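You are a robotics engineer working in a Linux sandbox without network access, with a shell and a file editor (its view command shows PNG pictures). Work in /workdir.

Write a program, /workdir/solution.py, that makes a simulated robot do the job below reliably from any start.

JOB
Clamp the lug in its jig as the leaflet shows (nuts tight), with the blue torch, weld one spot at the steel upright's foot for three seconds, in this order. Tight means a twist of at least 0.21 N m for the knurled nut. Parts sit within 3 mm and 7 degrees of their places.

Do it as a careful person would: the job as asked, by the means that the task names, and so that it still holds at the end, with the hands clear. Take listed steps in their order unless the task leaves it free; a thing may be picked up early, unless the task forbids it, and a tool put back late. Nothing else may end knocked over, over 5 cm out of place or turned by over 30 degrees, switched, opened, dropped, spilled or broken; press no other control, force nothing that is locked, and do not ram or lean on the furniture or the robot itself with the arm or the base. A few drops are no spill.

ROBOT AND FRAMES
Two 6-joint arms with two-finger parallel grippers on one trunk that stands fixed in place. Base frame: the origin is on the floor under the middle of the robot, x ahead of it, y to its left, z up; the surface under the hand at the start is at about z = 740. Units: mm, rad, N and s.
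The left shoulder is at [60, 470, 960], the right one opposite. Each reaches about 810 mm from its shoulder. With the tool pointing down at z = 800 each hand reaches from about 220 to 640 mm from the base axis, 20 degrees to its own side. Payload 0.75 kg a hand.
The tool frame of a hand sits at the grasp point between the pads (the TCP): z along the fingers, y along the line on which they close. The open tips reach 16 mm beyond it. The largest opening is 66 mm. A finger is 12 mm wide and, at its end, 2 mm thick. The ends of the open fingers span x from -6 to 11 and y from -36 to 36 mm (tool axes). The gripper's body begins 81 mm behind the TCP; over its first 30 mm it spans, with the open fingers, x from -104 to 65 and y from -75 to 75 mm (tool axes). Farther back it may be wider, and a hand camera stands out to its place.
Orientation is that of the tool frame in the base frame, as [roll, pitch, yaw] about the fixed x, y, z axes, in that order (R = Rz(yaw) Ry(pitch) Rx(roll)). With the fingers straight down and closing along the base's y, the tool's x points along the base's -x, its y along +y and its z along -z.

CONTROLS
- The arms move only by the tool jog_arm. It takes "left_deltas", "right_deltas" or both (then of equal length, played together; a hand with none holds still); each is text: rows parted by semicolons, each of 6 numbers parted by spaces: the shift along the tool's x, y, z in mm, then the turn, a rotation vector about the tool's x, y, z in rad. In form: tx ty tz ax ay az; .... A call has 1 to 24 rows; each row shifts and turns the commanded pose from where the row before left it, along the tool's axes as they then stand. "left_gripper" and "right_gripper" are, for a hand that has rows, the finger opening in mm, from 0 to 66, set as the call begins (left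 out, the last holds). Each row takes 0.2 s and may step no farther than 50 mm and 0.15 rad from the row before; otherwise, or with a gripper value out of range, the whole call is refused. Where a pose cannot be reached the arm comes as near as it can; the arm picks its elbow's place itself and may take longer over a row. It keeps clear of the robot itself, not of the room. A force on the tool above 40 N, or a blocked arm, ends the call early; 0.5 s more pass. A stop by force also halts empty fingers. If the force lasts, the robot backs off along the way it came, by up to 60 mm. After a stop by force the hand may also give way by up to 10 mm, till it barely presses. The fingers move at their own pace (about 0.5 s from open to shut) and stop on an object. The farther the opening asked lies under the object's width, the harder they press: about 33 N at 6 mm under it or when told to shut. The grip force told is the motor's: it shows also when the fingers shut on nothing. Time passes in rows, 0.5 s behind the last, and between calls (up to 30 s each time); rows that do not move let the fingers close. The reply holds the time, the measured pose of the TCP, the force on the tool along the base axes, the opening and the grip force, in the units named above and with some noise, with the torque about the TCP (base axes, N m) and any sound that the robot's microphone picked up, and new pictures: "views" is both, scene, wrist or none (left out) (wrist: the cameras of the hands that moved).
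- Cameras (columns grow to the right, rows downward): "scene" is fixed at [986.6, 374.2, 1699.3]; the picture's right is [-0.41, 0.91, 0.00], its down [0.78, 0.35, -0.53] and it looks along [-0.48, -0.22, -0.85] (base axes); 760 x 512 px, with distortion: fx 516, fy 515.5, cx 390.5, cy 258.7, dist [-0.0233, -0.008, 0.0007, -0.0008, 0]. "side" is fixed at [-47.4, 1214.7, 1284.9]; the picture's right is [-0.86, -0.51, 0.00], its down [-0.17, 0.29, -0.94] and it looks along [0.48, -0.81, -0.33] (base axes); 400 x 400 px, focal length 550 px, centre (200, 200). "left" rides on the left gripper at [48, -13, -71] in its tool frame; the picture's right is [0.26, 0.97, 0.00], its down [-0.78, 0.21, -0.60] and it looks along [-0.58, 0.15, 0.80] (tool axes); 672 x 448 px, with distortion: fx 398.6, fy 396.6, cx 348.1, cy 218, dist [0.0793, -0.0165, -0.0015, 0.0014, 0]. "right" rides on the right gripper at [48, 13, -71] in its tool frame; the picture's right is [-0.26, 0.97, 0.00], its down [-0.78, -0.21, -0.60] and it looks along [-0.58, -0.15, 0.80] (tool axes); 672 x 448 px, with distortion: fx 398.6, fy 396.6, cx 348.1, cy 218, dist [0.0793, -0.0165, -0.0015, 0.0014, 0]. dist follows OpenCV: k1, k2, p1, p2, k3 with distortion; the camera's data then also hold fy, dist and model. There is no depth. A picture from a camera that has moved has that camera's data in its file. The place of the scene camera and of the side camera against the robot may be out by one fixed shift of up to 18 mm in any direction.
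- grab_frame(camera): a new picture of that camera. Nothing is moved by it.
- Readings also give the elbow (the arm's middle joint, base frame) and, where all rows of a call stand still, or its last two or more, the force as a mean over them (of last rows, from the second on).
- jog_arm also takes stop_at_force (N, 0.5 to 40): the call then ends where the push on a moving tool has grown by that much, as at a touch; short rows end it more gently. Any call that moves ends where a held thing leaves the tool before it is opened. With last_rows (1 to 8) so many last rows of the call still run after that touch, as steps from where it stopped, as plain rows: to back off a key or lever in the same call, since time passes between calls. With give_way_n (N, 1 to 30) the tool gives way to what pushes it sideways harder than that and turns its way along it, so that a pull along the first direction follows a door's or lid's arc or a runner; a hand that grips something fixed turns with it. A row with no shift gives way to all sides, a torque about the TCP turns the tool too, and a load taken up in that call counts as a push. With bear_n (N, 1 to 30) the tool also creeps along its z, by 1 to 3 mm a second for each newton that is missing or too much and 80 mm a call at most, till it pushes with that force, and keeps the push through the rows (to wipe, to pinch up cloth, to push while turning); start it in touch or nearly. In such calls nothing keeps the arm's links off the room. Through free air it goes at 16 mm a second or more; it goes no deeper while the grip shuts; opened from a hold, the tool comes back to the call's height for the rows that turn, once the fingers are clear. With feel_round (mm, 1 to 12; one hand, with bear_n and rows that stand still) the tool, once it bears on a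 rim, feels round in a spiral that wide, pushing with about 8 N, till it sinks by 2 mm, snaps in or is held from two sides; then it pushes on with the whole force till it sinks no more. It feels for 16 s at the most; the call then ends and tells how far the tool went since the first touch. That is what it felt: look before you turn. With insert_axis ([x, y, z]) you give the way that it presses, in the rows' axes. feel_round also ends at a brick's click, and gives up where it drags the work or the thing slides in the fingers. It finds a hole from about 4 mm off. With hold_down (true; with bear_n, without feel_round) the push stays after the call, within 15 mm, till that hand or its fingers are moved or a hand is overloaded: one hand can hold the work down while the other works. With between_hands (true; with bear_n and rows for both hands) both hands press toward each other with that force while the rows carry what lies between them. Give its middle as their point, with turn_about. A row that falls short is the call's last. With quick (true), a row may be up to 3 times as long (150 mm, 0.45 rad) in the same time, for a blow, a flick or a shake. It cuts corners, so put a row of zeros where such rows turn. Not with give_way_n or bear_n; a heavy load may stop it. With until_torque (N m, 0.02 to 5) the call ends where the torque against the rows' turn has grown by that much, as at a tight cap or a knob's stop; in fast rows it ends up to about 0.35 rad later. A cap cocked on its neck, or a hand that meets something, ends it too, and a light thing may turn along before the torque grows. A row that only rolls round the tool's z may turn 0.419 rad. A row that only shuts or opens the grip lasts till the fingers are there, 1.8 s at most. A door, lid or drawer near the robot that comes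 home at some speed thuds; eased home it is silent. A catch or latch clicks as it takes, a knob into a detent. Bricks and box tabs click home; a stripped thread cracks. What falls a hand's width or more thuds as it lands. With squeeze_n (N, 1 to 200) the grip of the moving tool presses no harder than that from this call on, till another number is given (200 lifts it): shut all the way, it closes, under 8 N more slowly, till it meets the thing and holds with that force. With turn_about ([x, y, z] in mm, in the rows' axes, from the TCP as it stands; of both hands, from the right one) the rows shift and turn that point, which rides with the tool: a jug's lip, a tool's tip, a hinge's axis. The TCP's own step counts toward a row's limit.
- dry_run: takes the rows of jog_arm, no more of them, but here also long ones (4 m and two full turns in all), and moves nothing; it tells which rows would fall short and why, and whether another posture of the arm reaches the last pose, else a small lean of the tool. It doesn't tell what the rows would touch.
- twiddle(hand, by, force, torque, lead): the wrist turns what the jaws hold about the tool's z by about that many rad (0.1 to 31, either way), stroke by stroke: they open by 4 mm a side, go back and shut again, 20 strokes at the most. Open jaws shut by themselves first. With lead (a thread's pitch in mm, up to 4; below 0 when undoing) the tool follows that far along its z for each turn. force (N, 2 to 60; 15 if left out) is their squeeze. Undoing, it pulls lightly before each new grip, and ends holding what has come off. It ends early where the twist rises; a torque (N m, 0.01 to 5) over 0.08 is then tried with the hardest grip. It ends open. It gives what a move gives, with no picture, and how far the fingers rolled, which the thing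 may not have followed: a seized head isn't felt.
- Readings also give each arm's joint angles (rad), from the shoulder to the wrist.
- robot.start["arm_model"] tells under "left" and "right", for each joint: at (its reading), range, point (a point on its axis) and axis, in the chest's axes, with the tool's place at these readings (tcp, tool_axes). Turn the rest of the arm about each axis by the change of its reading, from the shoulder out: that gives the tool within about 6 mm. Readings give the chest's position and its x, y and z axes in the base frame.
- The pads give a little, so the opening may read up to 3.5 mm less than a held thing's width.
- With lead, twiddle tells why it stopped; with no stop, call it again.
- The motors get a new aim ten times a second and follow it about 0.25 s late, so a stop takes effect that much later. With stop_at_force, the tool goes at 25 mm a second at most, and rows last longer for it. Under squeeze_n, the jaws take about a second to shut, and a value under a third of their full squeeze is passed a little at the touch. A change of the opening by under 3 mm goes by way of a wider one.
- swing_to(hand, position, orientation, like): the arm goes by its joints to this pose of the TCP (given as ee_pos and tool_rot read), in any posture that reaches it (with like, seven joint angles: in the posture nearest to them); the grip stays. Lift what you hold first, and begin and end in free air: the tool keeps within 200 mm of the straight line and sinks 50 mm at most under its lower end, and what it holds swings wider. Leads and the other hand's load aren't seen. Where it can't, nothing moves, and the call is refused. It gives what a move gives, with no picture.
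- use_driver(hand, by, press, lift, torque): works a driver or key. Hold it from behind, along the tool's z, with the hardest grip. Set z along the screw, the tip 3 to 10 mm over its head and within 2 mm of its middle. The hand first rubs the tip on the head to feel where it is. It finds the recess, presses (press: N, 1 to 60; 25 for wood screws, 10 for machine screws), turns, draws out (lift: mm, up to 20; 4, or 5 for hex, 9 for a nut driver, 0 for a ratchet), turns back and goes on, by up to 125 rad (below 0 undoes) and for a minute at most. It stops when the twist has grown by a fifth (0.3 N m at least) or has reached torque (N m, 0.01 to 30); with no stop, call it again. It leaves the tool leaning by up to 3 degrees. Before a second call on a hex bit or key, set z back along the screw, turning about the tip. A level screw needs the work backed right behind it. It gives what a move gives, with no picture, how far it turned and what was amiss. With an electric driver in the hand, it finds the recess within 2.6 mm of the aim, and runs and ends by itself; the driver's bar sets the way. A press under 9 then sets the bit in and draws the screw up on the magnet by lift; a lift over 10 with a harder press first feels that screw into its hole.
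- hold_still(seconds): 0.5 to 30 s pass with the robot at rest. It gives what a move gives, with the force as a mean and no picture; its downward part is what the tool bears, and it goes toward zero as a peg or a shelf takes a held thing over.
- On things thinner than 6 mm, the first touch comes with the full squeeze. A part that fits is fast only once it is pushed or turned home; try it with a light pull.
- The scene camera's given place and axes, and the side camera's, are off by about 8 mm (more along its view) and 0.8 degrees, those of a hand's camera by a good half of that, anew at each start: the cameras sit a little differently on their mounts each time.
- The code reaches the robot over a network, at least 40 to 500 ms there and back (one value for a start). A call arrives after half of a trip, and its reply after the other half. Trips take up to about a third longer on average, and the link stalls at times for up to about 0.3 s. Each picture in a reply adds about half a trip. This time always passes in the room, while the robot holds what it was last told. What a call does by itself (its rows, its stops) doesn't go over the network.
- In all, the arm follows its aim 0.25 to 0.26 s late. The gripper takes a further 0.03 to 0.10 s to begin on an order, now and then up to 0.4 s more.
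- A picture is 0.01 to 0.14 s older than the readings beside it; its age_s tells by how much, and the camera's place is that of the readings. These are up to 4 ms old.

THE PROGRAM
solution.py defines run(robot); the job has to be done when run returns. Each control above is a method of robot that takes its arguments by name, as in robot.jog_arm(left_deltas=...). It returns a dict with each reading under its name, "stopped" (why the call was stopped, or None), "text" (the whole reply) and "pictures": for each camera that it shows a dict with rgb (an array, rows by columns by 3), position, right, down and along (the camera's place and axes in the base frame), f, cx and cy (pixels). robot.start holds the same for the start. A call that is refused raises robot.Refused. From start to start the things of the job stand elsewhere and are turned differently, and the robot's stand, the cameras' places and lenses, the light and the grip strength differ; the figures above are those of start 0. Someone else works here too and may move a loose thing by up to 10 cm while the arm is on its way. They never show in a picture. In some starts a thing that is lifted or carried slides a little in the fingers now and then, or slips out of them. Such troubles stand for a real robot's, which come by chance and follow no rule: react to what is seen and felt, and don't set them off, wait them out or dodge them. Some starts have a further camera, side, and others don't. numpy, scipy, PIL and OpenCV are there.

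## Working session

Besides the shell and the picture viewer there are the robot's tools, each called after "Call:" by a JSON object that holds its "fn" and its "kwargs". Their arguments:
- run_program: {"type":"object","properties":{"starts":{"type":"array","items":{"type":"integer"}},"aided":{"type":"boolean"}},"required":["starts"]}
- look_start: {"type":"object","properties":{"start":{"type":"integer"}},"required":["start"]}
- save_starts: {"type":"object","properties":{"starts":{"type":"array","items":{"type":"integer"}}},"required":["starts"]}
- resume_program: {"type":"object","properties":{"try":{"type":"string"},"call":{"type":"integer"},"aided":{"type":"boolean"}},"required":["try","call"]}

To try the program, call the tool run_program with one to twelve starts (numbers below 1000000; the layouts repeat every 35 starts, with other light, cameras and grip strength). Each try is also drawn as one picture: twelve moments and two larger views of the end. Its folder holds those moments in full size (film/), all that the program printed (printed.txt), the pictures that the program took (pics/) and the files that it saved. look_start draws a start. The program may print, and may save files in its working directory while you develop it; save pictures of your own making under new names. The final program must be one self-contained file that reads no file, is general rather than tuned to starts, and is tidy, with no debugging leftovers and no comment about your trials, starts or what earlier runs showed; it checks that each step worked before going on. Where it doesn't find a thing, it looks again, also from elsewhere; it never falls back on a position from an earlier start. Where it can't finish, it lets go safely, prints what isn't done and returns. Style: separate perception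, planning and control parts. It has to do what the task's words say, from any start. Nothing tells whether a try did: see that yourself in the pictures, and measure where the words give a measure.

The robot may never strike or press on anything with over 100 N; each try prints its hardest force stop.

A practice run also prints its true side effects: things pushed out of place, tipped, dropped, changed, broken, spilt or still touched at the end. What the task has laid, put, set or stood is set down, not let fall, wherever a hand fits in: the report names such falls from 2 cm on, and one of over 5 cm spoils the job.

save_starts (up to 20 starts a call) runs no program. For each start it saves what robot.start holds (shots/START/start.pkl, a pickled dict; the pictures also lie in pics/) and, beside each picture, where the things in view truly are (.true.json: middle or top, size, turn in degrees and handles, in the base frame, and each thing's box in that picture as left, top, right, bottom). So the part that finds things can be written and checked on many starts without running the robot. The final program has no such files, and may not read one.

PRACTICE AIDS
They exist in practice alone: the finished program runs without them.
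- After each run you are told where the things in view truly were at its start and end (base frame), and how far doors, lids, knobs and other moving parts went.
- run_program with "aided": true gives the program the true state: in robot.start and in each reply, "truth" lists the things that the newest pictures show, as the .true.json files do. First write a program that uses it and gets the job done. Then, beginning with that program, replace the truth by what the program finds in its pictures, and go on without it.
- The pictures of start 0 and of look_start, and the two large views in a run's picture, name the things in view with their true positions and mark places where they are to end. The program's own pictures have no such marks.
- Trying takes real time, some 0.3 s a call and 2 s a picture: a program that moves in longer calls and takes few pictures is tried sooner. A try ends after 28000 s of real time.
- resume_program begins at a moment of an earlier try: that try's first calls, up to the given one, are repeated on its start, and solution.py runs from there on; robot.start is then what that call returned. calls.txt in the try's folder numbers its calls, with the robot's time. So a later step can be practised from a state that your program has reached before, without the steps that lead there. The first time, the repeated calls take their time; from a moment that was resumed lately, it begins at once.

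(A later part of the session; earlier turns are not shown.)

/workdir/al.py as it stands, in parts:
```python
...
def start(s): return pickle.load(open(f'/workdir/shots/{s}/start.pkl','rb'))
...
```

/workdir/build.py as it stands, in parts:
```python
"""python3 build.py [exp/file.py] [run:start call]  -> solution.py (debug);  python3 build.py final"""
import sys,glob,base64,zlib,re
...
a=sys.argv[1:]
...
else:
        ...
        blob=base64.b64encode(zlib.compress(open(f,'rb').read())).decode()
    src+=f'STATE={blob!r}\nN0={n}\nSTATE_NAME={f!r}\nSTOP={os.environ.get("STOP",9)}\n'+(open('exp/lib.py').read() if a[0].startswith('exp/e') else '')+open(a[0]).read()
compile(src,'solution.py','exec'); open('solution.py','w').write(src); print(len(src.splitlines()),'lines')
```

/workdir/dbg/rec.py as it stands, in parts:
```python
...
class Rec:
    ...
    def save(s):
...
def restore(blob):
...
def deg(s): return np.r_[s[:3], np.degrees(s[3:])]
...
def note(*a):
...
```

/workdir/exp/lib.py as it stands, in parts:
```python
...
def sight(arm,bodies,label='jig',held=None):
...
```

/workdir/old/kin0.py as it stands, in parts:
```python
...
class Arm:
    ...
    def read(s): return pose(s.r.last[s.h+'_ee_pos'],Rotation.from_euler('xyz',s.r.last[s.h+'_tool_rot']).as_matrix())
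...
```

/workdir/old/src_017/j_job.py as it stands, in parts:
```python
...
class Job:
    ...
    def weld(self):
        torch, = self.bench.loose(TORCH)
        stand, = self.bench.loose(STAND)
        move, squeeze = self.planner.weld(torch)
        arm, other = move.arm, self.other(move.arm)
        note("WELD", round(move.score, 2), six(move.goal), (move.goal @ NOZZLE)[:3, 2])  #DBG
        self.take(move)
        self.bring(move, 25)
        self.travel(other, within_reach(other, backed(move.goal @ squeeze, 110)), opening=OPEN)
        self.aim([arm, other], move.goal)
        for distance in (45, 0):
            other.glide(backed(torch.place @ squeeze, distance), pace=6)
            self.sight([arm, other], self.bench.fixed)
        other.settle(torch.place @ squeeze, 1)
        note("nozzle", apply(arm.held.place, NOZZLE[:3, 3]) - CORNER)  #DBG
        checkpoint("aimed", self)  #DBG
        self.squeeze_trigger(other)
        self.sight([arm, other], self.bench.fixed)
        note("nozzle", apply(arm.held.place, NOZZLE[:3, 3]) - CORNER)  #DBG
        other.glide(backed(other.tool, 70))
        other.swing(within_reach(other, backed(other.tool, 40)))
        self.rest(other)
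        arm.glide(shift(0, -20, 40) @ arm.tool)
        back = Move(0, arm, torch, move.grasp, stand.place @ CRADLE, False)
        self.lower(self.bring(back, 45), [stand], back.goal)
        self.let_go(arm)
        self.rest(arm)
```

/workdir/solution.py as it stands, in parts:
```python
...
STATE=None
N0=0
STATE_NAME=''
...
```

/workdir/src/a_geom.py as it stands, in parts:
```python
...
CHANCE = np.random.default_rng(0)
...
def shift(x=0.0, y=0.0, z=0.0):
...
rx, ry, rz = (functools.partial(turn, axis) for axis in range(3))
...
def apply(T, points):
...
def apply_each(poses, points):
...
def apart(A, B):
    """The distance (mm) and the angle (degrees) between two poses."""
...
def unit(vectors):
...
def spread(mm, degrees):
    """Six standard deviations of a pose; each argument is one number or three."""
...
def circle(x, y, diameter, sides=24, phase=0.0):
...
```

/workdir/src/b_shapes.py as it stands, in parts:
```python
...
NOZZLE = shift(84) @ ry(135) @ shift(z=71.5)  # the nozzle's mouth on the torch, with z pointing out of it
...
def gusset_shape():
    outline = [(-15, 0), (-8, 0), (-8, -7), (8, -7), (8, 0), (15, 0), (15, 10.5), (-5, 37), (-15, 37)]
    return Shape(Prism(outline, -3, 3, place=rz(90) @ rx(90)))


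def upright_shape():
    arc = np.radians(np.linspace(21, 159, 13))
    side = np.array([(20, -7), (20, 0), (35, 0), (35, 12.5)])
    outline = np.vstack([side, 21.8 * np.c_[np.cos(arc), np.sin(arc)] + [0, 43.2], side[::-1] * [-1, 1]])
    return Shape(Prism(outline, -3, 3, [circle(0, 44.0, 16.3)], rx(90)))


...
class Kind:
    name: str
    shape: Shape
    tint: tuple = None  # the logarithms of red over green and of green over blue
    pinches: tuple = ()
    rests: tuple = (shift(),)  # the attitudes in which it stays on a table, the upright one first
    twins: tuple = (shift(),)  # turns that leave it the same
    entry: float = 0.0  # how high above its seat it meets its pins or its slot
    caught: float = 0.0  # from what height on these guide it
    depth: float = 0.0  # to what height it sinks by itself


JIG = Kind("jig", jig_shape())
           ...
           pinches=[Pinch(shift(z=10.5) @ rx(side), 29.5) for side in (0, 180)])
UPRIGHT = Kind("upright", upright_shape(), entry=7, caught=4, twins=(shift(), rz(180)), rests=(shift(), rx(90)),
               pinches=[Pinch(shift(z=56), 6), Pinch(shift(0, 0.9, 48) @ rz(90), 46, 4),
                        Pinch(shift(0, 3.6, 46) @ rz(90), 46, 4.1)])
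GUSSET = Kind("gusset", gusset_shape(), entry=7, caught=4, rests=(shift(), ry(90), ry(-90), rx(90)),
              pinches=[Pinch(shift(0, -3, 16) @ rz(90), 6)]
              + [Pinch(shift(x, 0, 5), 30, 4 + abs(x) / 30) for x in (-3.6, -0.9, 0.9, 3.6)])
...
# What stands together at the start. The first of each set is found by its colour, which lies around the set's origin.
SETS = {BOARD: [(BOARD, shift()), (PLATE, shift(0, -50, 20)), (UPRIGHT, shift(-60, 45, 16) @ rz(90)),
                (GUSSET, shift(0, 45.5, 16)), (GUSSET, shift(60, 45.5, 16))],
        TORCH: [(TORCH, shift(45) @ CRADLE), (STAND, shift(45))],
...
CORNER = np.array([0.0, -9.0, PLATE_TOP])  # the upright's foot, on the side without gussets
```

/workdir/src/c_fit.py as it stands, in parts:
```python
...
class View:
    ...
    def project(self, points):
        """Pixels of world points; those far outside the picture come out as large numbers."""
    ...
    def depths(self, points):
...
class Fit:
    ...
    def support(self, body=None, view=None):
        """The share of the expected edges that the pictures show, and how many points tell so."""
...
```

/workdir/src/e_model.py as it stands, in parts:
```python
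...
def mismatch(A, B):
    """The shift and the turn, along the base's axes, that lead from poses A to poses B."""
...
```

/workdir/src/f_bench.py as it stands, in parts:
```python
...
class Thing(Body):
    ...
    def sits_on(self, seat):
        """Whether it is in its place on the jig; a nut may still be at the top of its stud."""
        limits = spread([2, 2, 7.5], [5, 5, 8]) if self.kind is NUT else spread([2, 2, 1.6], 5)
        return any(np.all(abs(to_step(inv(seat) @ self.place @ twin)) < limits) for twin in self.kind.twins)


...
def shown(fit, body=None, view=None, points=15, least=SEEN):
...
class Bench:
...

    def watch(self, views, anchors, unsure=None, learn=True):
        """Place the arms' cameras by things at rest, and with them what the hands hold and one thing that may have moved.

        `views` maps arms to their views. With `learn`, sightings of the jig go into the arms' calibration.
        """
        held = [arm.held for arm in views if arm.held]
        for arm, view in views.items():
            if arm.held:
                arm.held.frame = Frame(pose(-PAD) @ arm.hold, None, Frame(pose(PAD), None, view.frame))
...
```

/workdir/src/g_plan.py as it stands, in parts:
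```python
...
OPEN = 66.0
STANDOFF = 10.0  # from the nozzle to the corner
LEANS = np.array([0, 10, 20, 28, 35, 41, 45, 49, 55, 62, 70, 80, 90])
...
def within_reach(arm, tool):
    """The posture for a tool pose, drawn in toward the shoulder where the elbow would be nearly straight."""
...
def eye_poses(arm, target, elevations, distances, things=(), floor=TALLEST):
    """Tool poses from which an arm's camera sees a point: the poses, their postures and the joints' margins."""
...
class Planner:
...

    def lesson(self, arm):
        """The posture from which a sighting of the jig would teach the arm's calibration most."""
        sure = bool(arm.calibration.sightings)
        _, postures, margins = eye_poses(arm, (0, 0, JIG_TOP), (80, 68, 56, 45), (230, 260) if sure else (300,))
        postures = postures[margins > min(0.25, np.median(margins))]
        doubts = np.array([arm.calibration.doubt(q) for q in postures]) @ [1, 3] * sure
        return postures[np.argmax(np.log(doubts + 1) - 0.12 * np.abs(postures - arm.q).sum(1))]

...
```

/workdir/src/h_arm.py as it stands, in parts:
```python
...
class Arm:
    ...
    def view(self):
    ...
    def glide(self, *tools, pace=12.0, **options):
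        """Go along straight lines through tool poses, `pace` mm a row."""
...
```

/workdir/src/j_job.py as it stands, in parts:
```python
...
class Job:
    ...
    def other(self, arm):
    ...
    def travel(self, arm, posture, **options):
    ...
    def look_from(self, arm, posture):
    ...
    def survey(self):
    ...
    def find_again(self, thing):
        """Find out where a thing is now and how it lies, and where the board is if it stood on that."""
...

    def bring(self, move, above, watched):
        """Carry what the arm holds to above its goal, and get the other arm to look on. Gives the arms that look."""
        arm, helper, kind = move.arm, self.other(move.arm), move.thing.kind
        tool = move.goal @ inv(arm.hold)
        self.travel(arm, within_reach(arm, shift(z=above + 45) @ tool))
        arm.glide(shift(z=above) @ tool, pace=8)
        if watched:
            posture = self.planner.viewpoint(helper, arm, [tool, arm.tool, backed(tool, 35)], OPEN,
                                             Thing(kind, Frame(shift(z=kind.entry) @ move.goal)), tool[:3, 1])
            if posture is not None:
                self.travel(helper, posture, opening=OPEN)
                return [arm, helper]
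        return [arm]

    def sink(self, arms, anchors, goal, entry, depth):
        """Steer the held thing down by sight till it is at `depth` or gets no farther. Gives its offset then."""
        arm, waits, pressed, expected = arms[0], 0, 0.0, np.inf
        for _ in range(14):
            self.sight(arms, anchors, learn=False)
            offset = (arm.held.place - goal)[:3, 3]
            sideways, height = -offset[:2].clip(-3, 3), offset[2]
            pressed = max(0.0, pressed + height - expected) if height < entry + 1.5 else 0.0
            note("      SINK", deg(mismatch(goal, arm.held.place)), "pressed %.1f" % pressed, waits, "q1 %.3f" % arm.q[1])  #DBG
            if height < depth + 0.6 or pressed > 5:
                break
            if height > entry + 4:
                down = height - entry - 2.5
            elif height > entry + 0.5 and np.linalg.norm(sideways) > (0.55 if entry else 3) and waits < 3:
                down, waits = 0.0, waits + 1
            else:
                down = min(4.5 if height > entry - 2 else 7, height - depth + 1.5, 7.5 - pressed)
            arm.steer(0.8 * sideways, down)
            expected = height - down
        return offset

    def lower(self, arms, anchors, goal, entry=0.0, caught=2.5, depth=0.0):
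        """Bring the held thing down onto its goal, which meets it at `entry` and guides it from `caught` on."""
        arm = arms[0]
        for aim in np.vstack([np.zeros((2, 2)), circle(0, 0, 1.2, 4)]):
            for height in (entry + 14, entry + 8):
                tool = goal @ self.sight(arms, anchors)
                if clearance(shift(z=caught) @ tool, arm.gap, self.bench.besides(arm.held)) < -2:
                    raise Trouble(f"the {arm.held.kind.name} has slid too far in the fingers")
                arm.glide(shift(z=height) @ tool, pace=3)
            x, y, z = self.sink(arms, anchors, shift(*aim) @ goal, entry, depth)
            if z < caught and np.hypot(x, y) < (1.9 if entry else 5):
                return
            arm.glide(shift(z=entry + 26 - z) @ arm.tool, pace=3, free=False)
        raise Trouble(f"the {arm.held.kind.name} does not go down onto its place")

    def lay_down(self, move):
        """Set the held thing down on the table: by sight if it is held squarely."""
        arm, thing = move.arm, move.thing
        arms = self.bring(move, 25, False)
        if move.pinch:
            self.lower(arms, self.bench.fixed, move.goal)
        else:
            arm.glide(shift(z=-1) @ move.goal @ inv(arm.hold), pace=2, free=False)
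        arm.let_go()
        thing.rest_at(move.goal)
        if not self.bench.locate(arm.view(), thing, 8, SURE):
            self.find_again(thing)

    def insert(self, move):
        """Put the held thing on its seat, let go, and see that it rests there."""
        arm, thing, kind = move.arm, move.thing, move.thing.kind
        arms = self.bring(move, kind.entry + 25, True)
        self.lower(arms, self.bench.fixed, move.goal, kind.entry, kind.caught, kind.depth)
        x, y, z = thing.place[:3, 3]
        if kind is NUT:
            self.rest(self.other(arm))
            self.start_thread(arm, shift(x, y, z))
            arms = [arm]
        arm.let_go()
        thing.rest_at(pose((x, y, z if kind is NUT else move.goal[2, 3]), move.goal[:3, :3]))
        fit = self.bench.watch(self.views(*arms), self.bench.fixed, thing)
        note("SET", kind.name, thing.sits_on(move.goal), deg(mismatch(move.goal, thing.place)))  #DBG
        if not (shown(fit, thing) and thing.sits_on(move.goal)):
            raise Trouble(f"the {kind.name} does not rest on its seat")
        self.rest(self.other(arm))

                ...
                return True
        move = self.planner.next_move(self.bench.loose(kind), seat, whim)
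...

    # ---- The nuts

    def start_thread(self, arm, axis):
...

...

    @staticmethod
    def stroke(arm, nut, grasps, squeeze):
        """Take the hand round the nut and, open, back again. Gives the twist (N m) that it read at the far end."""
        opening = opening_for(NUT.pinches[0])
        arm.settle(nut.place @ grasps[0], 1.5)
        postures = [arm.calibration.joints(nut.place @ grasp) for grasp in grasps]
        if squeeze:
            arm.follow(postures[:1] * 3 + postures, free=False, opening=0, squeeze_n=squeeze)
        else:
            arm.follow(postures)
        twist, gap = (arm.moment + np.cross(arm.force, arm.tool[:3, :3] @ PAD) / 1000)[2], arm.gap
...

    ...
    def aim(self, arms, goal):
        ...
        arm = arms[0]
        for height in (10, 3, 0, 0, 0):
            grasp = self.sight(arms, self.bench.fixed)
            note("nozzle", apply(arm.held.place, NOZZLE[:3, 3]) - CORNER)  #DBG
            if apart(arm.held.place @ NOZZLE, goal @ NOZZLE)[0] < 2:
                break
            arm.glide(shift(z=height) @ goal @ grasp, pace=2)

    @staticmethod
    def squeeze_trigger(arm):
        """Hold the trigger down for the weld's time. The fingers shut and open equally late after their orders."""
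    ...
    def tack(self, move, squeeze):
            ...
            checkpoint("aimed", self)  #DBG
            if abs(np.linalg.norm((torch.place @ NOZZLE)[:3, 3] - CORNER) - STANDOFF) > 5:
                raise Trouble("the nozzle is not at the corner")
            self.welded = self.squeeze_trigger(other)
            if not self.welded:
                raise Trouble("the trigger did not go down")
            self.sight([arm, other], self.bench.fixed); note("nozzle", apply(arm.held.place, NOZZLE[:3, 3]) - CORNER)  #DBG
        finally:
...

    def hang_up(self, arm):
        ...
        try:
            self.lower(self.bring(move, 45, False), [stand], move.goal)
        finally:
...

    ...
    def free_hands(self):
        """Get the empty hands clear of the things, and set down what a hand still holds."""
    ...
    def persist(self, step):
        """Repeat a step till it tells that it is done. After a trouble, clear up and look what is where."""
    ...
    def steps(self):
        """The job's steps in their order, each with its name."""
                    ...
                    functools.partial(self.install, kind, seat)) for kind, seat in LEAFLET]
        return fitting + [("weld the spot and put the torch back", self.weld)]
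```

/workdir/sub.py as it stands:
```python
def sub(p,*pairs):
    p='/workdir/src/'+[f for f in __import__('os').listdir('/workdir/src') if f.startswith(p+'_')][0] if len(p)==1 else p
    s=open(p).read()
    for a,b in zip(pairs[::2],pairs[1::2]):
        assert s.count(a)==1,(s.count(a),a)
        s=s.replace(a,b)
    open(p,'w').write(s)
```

View /workdir/tmp/a.png

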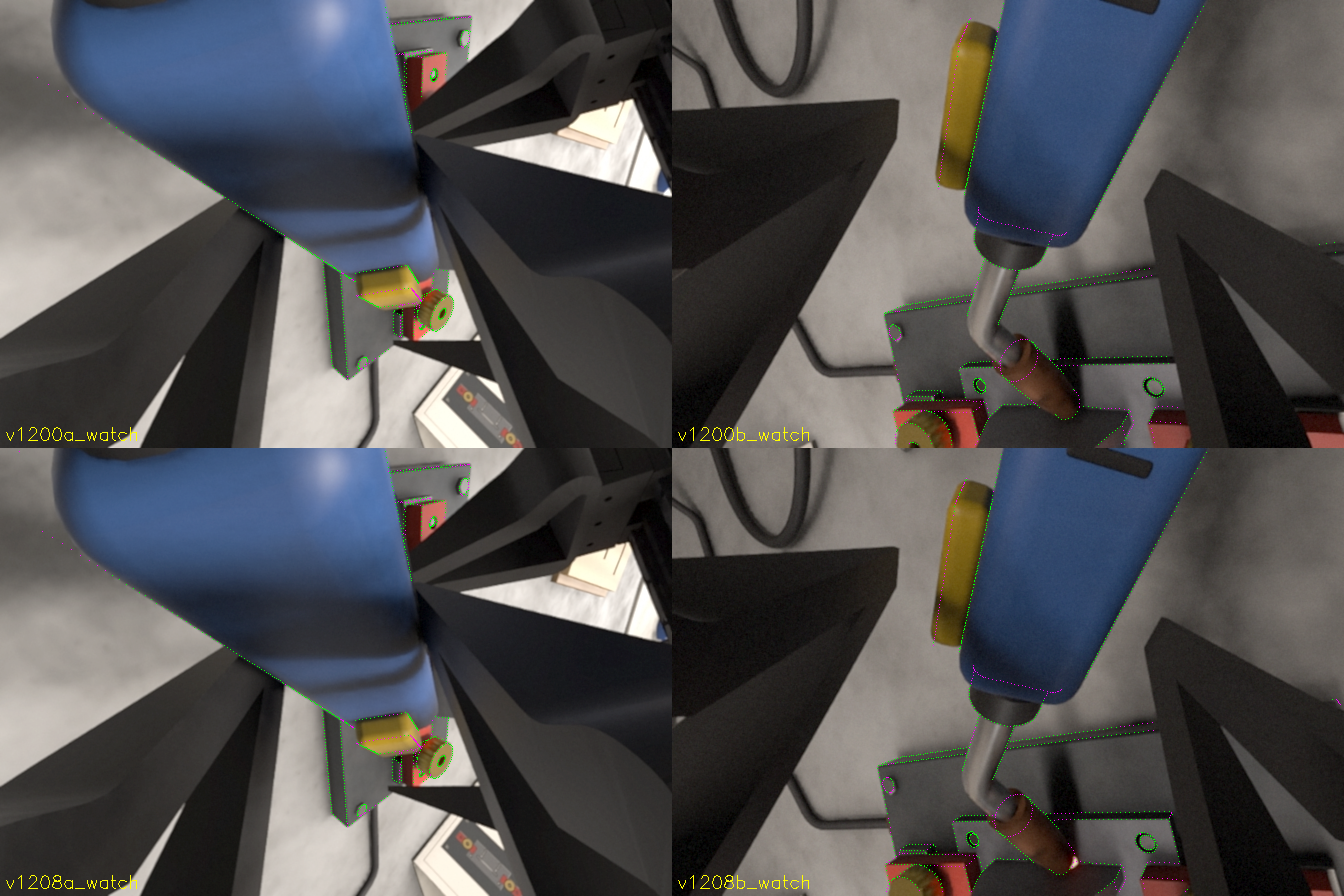

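```bash
cd /workdir; python3 - <<'E'
from sub import sub
sub('b',"[(-15, 0), (-8, 0), (-8, -7), (8, -7), (8, 0), (15, 0), (15, 10.5), (-5, 37), (-15, 37)]","[(-15, 0), (-8, 0), (-8, -7.4), (8, -7.4), (8, 0), (15, 0), (15, 9.8), (-5, 36.2), (-15, 36.2)]",
"[(20, -7), (20, 0), (35, 0), (35, 12.5)]","[(20, -7.4), (20, 0), (35, 0), (35, 11.8)]","[0, 43.2]","[0, 42.4]","circle(0, 44.0, 16.3)","circle(0, 43.2, 16.3)",
"    depth: float = 0.0  # to what height it sinks by itself\n","    depth: float = 0.0  # to what height it sinks by itself\n    aside: float = 0.0  # how far along y it keeps off its neighbours on the way down\n",
'upright_shape(), entry=7, caught=4, twins=(shift(), rz(180)), rests=(shift(), rx(90)),','upright_shape(), entry=7.3, caught=4, aside=-4,\n               twins=(shift(), rz(180)), rests=(shift(), rx(90)),',
'gusset_shape(), entry=7, caught=4,','gusset_shape(), entry=7.3, caught=4, aside=9,',
"shift(-60, 45, 16)","shift(-60, 45, 16.6)","shift(0, 45.5, 16)","shift(0, 45.5, 16.6)","shift(60, 45.5, 16)","shift(60, 45.5, 16.6)")
sub('g',"STANDOFF = 10.0","STANDOFF = 13.0")
sub('f','''    def watch(self''','''    @staticmethod
    def glow(view):
        """How bright the reddest spot at the corner is."""
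        u, v = view.project(CORNER[None])[0]
        rows, columns = np.ogrid[:view.sight.shape[0], :view.sight.shape[1]]
        near = np.hypot(columns - u, rows - v) < 14 * view.focal[0] / view.depths(CORNER)
        red, _, blue = np.moveaxis(cv2.GaussianBlur(view.rgb, (0, 0), 1).astype(float), -1, 0)
        return (near * (red > 1.15 * blue) * red).max()

    def watch(self''')
sub('j','''        self.travel(arm, within_reach(arm, shift(z=above + 45) @ tool))
        arm.glide(shift(z=above) @ tool, pace=8)
''','''        self.travel(arm, within_reach(arm, shift(0, aside, above + 45) @ tool))
        arm.glide(shift(0, aside, above + 18) @ tool, pace=8)
        arm.glide(shift(0, aside, above) @ tool, pace=5)
''',"def bring(self, move, above, watched):","def bring(self, move, above, aside=0.0, watched=False):",
"self.bring(move, 25, False)\n        if","self.bring(move, 25)\n        if","self.bring(move, kind.entry + 25, True)","self.bring(move, kind.entry + 25, kind.aside, True)",
"        self.bring(move, 25, False)\n","        self.bring(move, 25, -25)\n","self.bring(move, 45, False)","self.bring(move, 45)",
"for _ in range(14):","for _ in range(16):",
'''                down = height - entry - 2.5
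            elif height > entry + 0.5 and np.linalg.norm(sideways) > (0.55 if entry else 3) and waits < 3:
                down, waits = 0.0, waits + 1
            else:
                down = min(4.5 if height > entry - 2 else 7, height - depth + 1.5, 7.5 - pressed)
''','''                down = 0.7 * (height - entry - 1)
            elif height > entry - 1.5 and np.linalg.norm(sideways) > (0.5 + 0.1 * waits if entry else 3) and waits < 5:
                down, waits = 0.0, waits + 1
            else:
                down = min(3.5 if height > entry - 2 else 7, height - depth + 1.5, 7.5 - pressed)
''',
"entry=0.0, caught=2.5, depth=0.0):","entry=0.0, caught=2.5, depth=0.0, aside=0.0):",
"            for height in (entry + 14, entry + 8):","            for hover in (shift(0, 0.8 * aside, entry + 14), shift(0, 0.3 * aside, entry + 7)):",
"arm.glide(shift(z=height) @ tool, pace=3)","arm.glide(hover @ tool, pace=3)",
"            arm.glide(shift(z=entry + 26 - z) @ arm.tool, pace=3, free=False)\n",
"            lifts = [shift(-x, aside - y, max(z, entry) + height - z) for height in (10, 26)]\n            arm.glide(shift(z=max(3, entry - z)) @ arm.tool, *(lifts @ arm.tool), pace=3, free=False)\n",
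"kind.entry, kind.caught, kind.depth)","kind.entry, kind.caught, kind.depth, kind.aside)",
'''        fit = self.bench.watch(self.views(*arms), self.bench.fixed, thing)
        note("SET", kind.name, thing.sits_on(move.goal), deg(mismatch(move.goal, thing.place)))  #DBG
        if not (shown(fit, thing) and thing.sits_on(move.goal)):
''','''        if not self.bench.confirm(self.views(*arms), thing, move.goal):
''',
'''    # ---- The nuts
''','''    def inspect(self, whim):
        """Look again at the parts that merely stand in slots. They count as loose till they are installed anew."""
        arm, parts = self.arms[0], [thing for thing in self.bench.things if thing.kind in (UPRIGHT, GUSSET)]
        self.bench.fixed = [thing for thing in self.bench.fixed if thing not in parts]
        views = {arm: self.look_from(arm, self.planner.front_view(arm, whim))}
        for thing in parts:
            if not self.bench.confirm(views, thing, thing.place):
                self.find_again(thing)
        return True

    # ---- The nuts
''',
'''        for height in (10, 3, 0, 0, 0):
            grasp = self.sight(arms, self.bench.fixed)
            note("nozzle", apply(arm.held.place, NOZZLE[:3, 3]) - CORNER)  #DBG
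            if apart(arm.held.place @ NOZZLE, goal @ NOZZLE)[0] < 2:
                break
            arm.glide(shift(z=height) @ goal @ grasp, pace=2)
''','''        for mm in (12, 5, 1.5, 0, 0, 0):
            grasp = self.sight(arms, self.bench.fixed)
            note("nozzle", apply(arm.held.place, NOZZLE[:3, 3]) - CORNER)  #DBG
            if np.all(abs(mismatch(arm.held.place @ NOZZLE, goal @ NOZZLE)[:3]) < (4, 2, 2)):
                break
            arm.glide(shift(0, -mm, mm) @ goal @ grasp, pace=2)
''',
'''            self.welded = self.squeeze_trigger(other)
''','''            before = self.bench.glow(other.view())
            self.welded = self.squeeze_trigger(other)
''',
'''            self.sight([arm, other], self.bench.fixed); note("nozzle"''','''            after = self.bench.glow(other.view())
            note("glow", before, after)  #DBG
            if after < before + 15:
                print("The trigger was held down at the corner, but no glowing bead was seen.")
            self.sight([arm, other], self.bench.fixed); note("nozzle"''',
"- STANDOFF) > 5:","- STANDOFF) > 5.5:",
'''        return fitting + [("weld''','''        refitting = [(f"re{name} if it has shifted", step) for name, step in fitting[-3:]]
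        return fitting + [("look the parts over", self.inspect), *refitting,
                          ("weld''')
sub('f','''    @staticmethod
    def glow(view):''','''    def confirm(self, views, thing, seat):
        """Measure a thing that should rest on a seat. Tells whether it does."""
        fit = self.watch(views, self.fixed, thing)
        note("SET", thing.kind.name, thing.sits_on(seat), "%.2f %d" % fit.support(thing), deg(mismatch(seat, thing.place)))  #DBG
        return shown(fit, thing) and thing.sits_on(seat)

    @staticmethod
    def glow(view):''')
sub('g','''    def lesson(self, arm):''','''    def front_view(self, arm, whim):
        """A posture from which the arm sees the upright with both gussets before it."""
        tools, postures, _ = eye_poses(arm, CORNER + [0, 10, 15], (35, 45, 55), (190, 220), self.bench.things, 80)
        ways = unit(apply_each(tools, arm.mount[None, :3, 3])[:, 0] - CORNER)
        return postures[np.argmax(ways @ unit([-0.6, 1, 1]) + CHANCE.uniform(0, whim, len(ways)))]

    def lesson(self, arm):''')
sub('f',"spread([2, 2, 1.6], 5)","spread(2, 5)")
E
cat > exp/main.py <<'E'

def begin(r):
    global JIG_AT
    if STATE: job=restore(STATE); JIG_AT=job.jig_at
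    else:
        job=Job(r); to=[t for t in r.start.get('truth',[]) if t['name']=='blue torch']; job.done=[]
        JIG_AT=job.jig_at=np.array([round((to[0]['centre'][0]-465)/50)*50+445,round(to[0]['centre'][1],-1)+280,740]) if to else None
        job.survey(); checkpoint('survey',job)
    if 'trouble' in STATE_NAME:
        job.free_hands(); job.find_again(job.at_work); checkpoint('recovered',job)
    return job
def do(job,ks):
    for k in ks:
        if k not in job.done:
            name,step=job.steps()[k]; job.persist(step); job.done.append(k); checkpoint('step%d'%k,job)
def body(job):
    do(job,range(13)); job.free_hands(); print('ALL DONE')
def run(robot):
    r=Rec(robot,N0)
    try: body(begin(r))
    except Exception: traceback.print_exc(file=sys.stdout)
    finally: r.save(); print('\n'*1500+' '*600)
E
python3 - <<'E'
from sub import sub
sub('build.py',"(open('exp/lib.py').read() if a[0].startswith('exp/e') else '')","(open('exp/main.py').read() if a[0].startswith('exp/m_') else '')")
E
cat > exp/m_1.py <<'E'

class Halt(Exception): pass
_cp=checkpoint
def checkpoint(name,job):
    _cp(name,job)
    if name=='run_down': raise Halt
def body(job):
    key=tuple(JIG_AT[:2].astype(int))
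    try: do(job,{(445,20):[0,2,4],(495,20):[0,1,3]}.get(key,[0,5,6,7,8,9,10,11,12]))
    except Halt: print('halted')
E
python3 build.py exp/m_1.py
```

```text
2196 lines
```

```bash
cd /workdir; ls; ls src exp; wc src/*; cat exp/main.py; cat exp/m_1.py
```

```text
al.py
ba.py
build.py
dbg
dev.py
exp
old
pics
pr
runs
shots
shp.py
solution.py
src
start0
sub.py
tile.py
tmp
viz.py
exp:
e2.py
e3.py
e4.py
e5.py
e6.py
e7.py
lib.py
m_1.py
main.py
t1.py
t2.py
t3.py
t4.py

src:
a_geom.py
b_shapes.py
c_fit.py
d_hand.py
e_model.py
f_bench.py
g_plan.py
h_arm.py
j_job.py
z_run.py
   184    923   7350 src/a_geom.py
   138    979   7313 src/b_shapes.py
   308   2005  16643 src/c_fit.py
    73    499   4038 src/d_hand.py
   150    940   7598 src/e_model.py
   246   1666  13945 src/f_bench.py
   377   2693  21685 src/g_plan.py
   168    975   9144 src/h_arm.py
   440   2354  22354 src/j_job.py
    15     35    412 src/z_run.py
  2099  13069 110482 total

def begin(r):
    global JIG_AT
    if STATE: job=restore(STATE); JIG_AT=job.jig_at
    else:
        job=Job(r); to=[t for t in r.start.get('truth',[]) if t['name']=='blue torch']; job.done=[]
        JIG_AT=job.jig_at=np.array([round((to[0]['centre'][0]-465)/50)*50+445,round(to[0]['centre'][1],-1)+280,740]) if to else None
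        job.survey(); checkpoint('survey',job)
    if 'trouble' in STATE_NAME:
        job.free_hands(); job.find_again(job.at_work); checkpoint('recovered',job)
    return job
def do(job,ks):
    for k in ks:
        if k not in job.done:
            name,step=job.steps()[k]; job.persist(step); job.done.append(k); checkpoint('step%d'%k,job)
def body(job):
    do(job,range(13)); job.free_hands(); print('ALL DONE')
def run(robot):
    r=Rec(robot,N0)
    try: body(begin(r))
    except Exception: traceback.print_exc(file=sys.stdout)
    finally: r.save(); print('\n'*1500+' '*600)

class Halt(Exception): pass
_cp=checkpoint
def checkpoint(name,job):
    _cp(name,job)
    if name=='run_down': raise Halt
def body(job):
    key=tuple(JIG_AT[:2].astype(int))
    try: do(job,{(445,20):[0,2,4],(495,20):[0,1,3]}.get(key,[0,5,6,7,8,9,10,11,12]))
    except Halt: print('halted')
```

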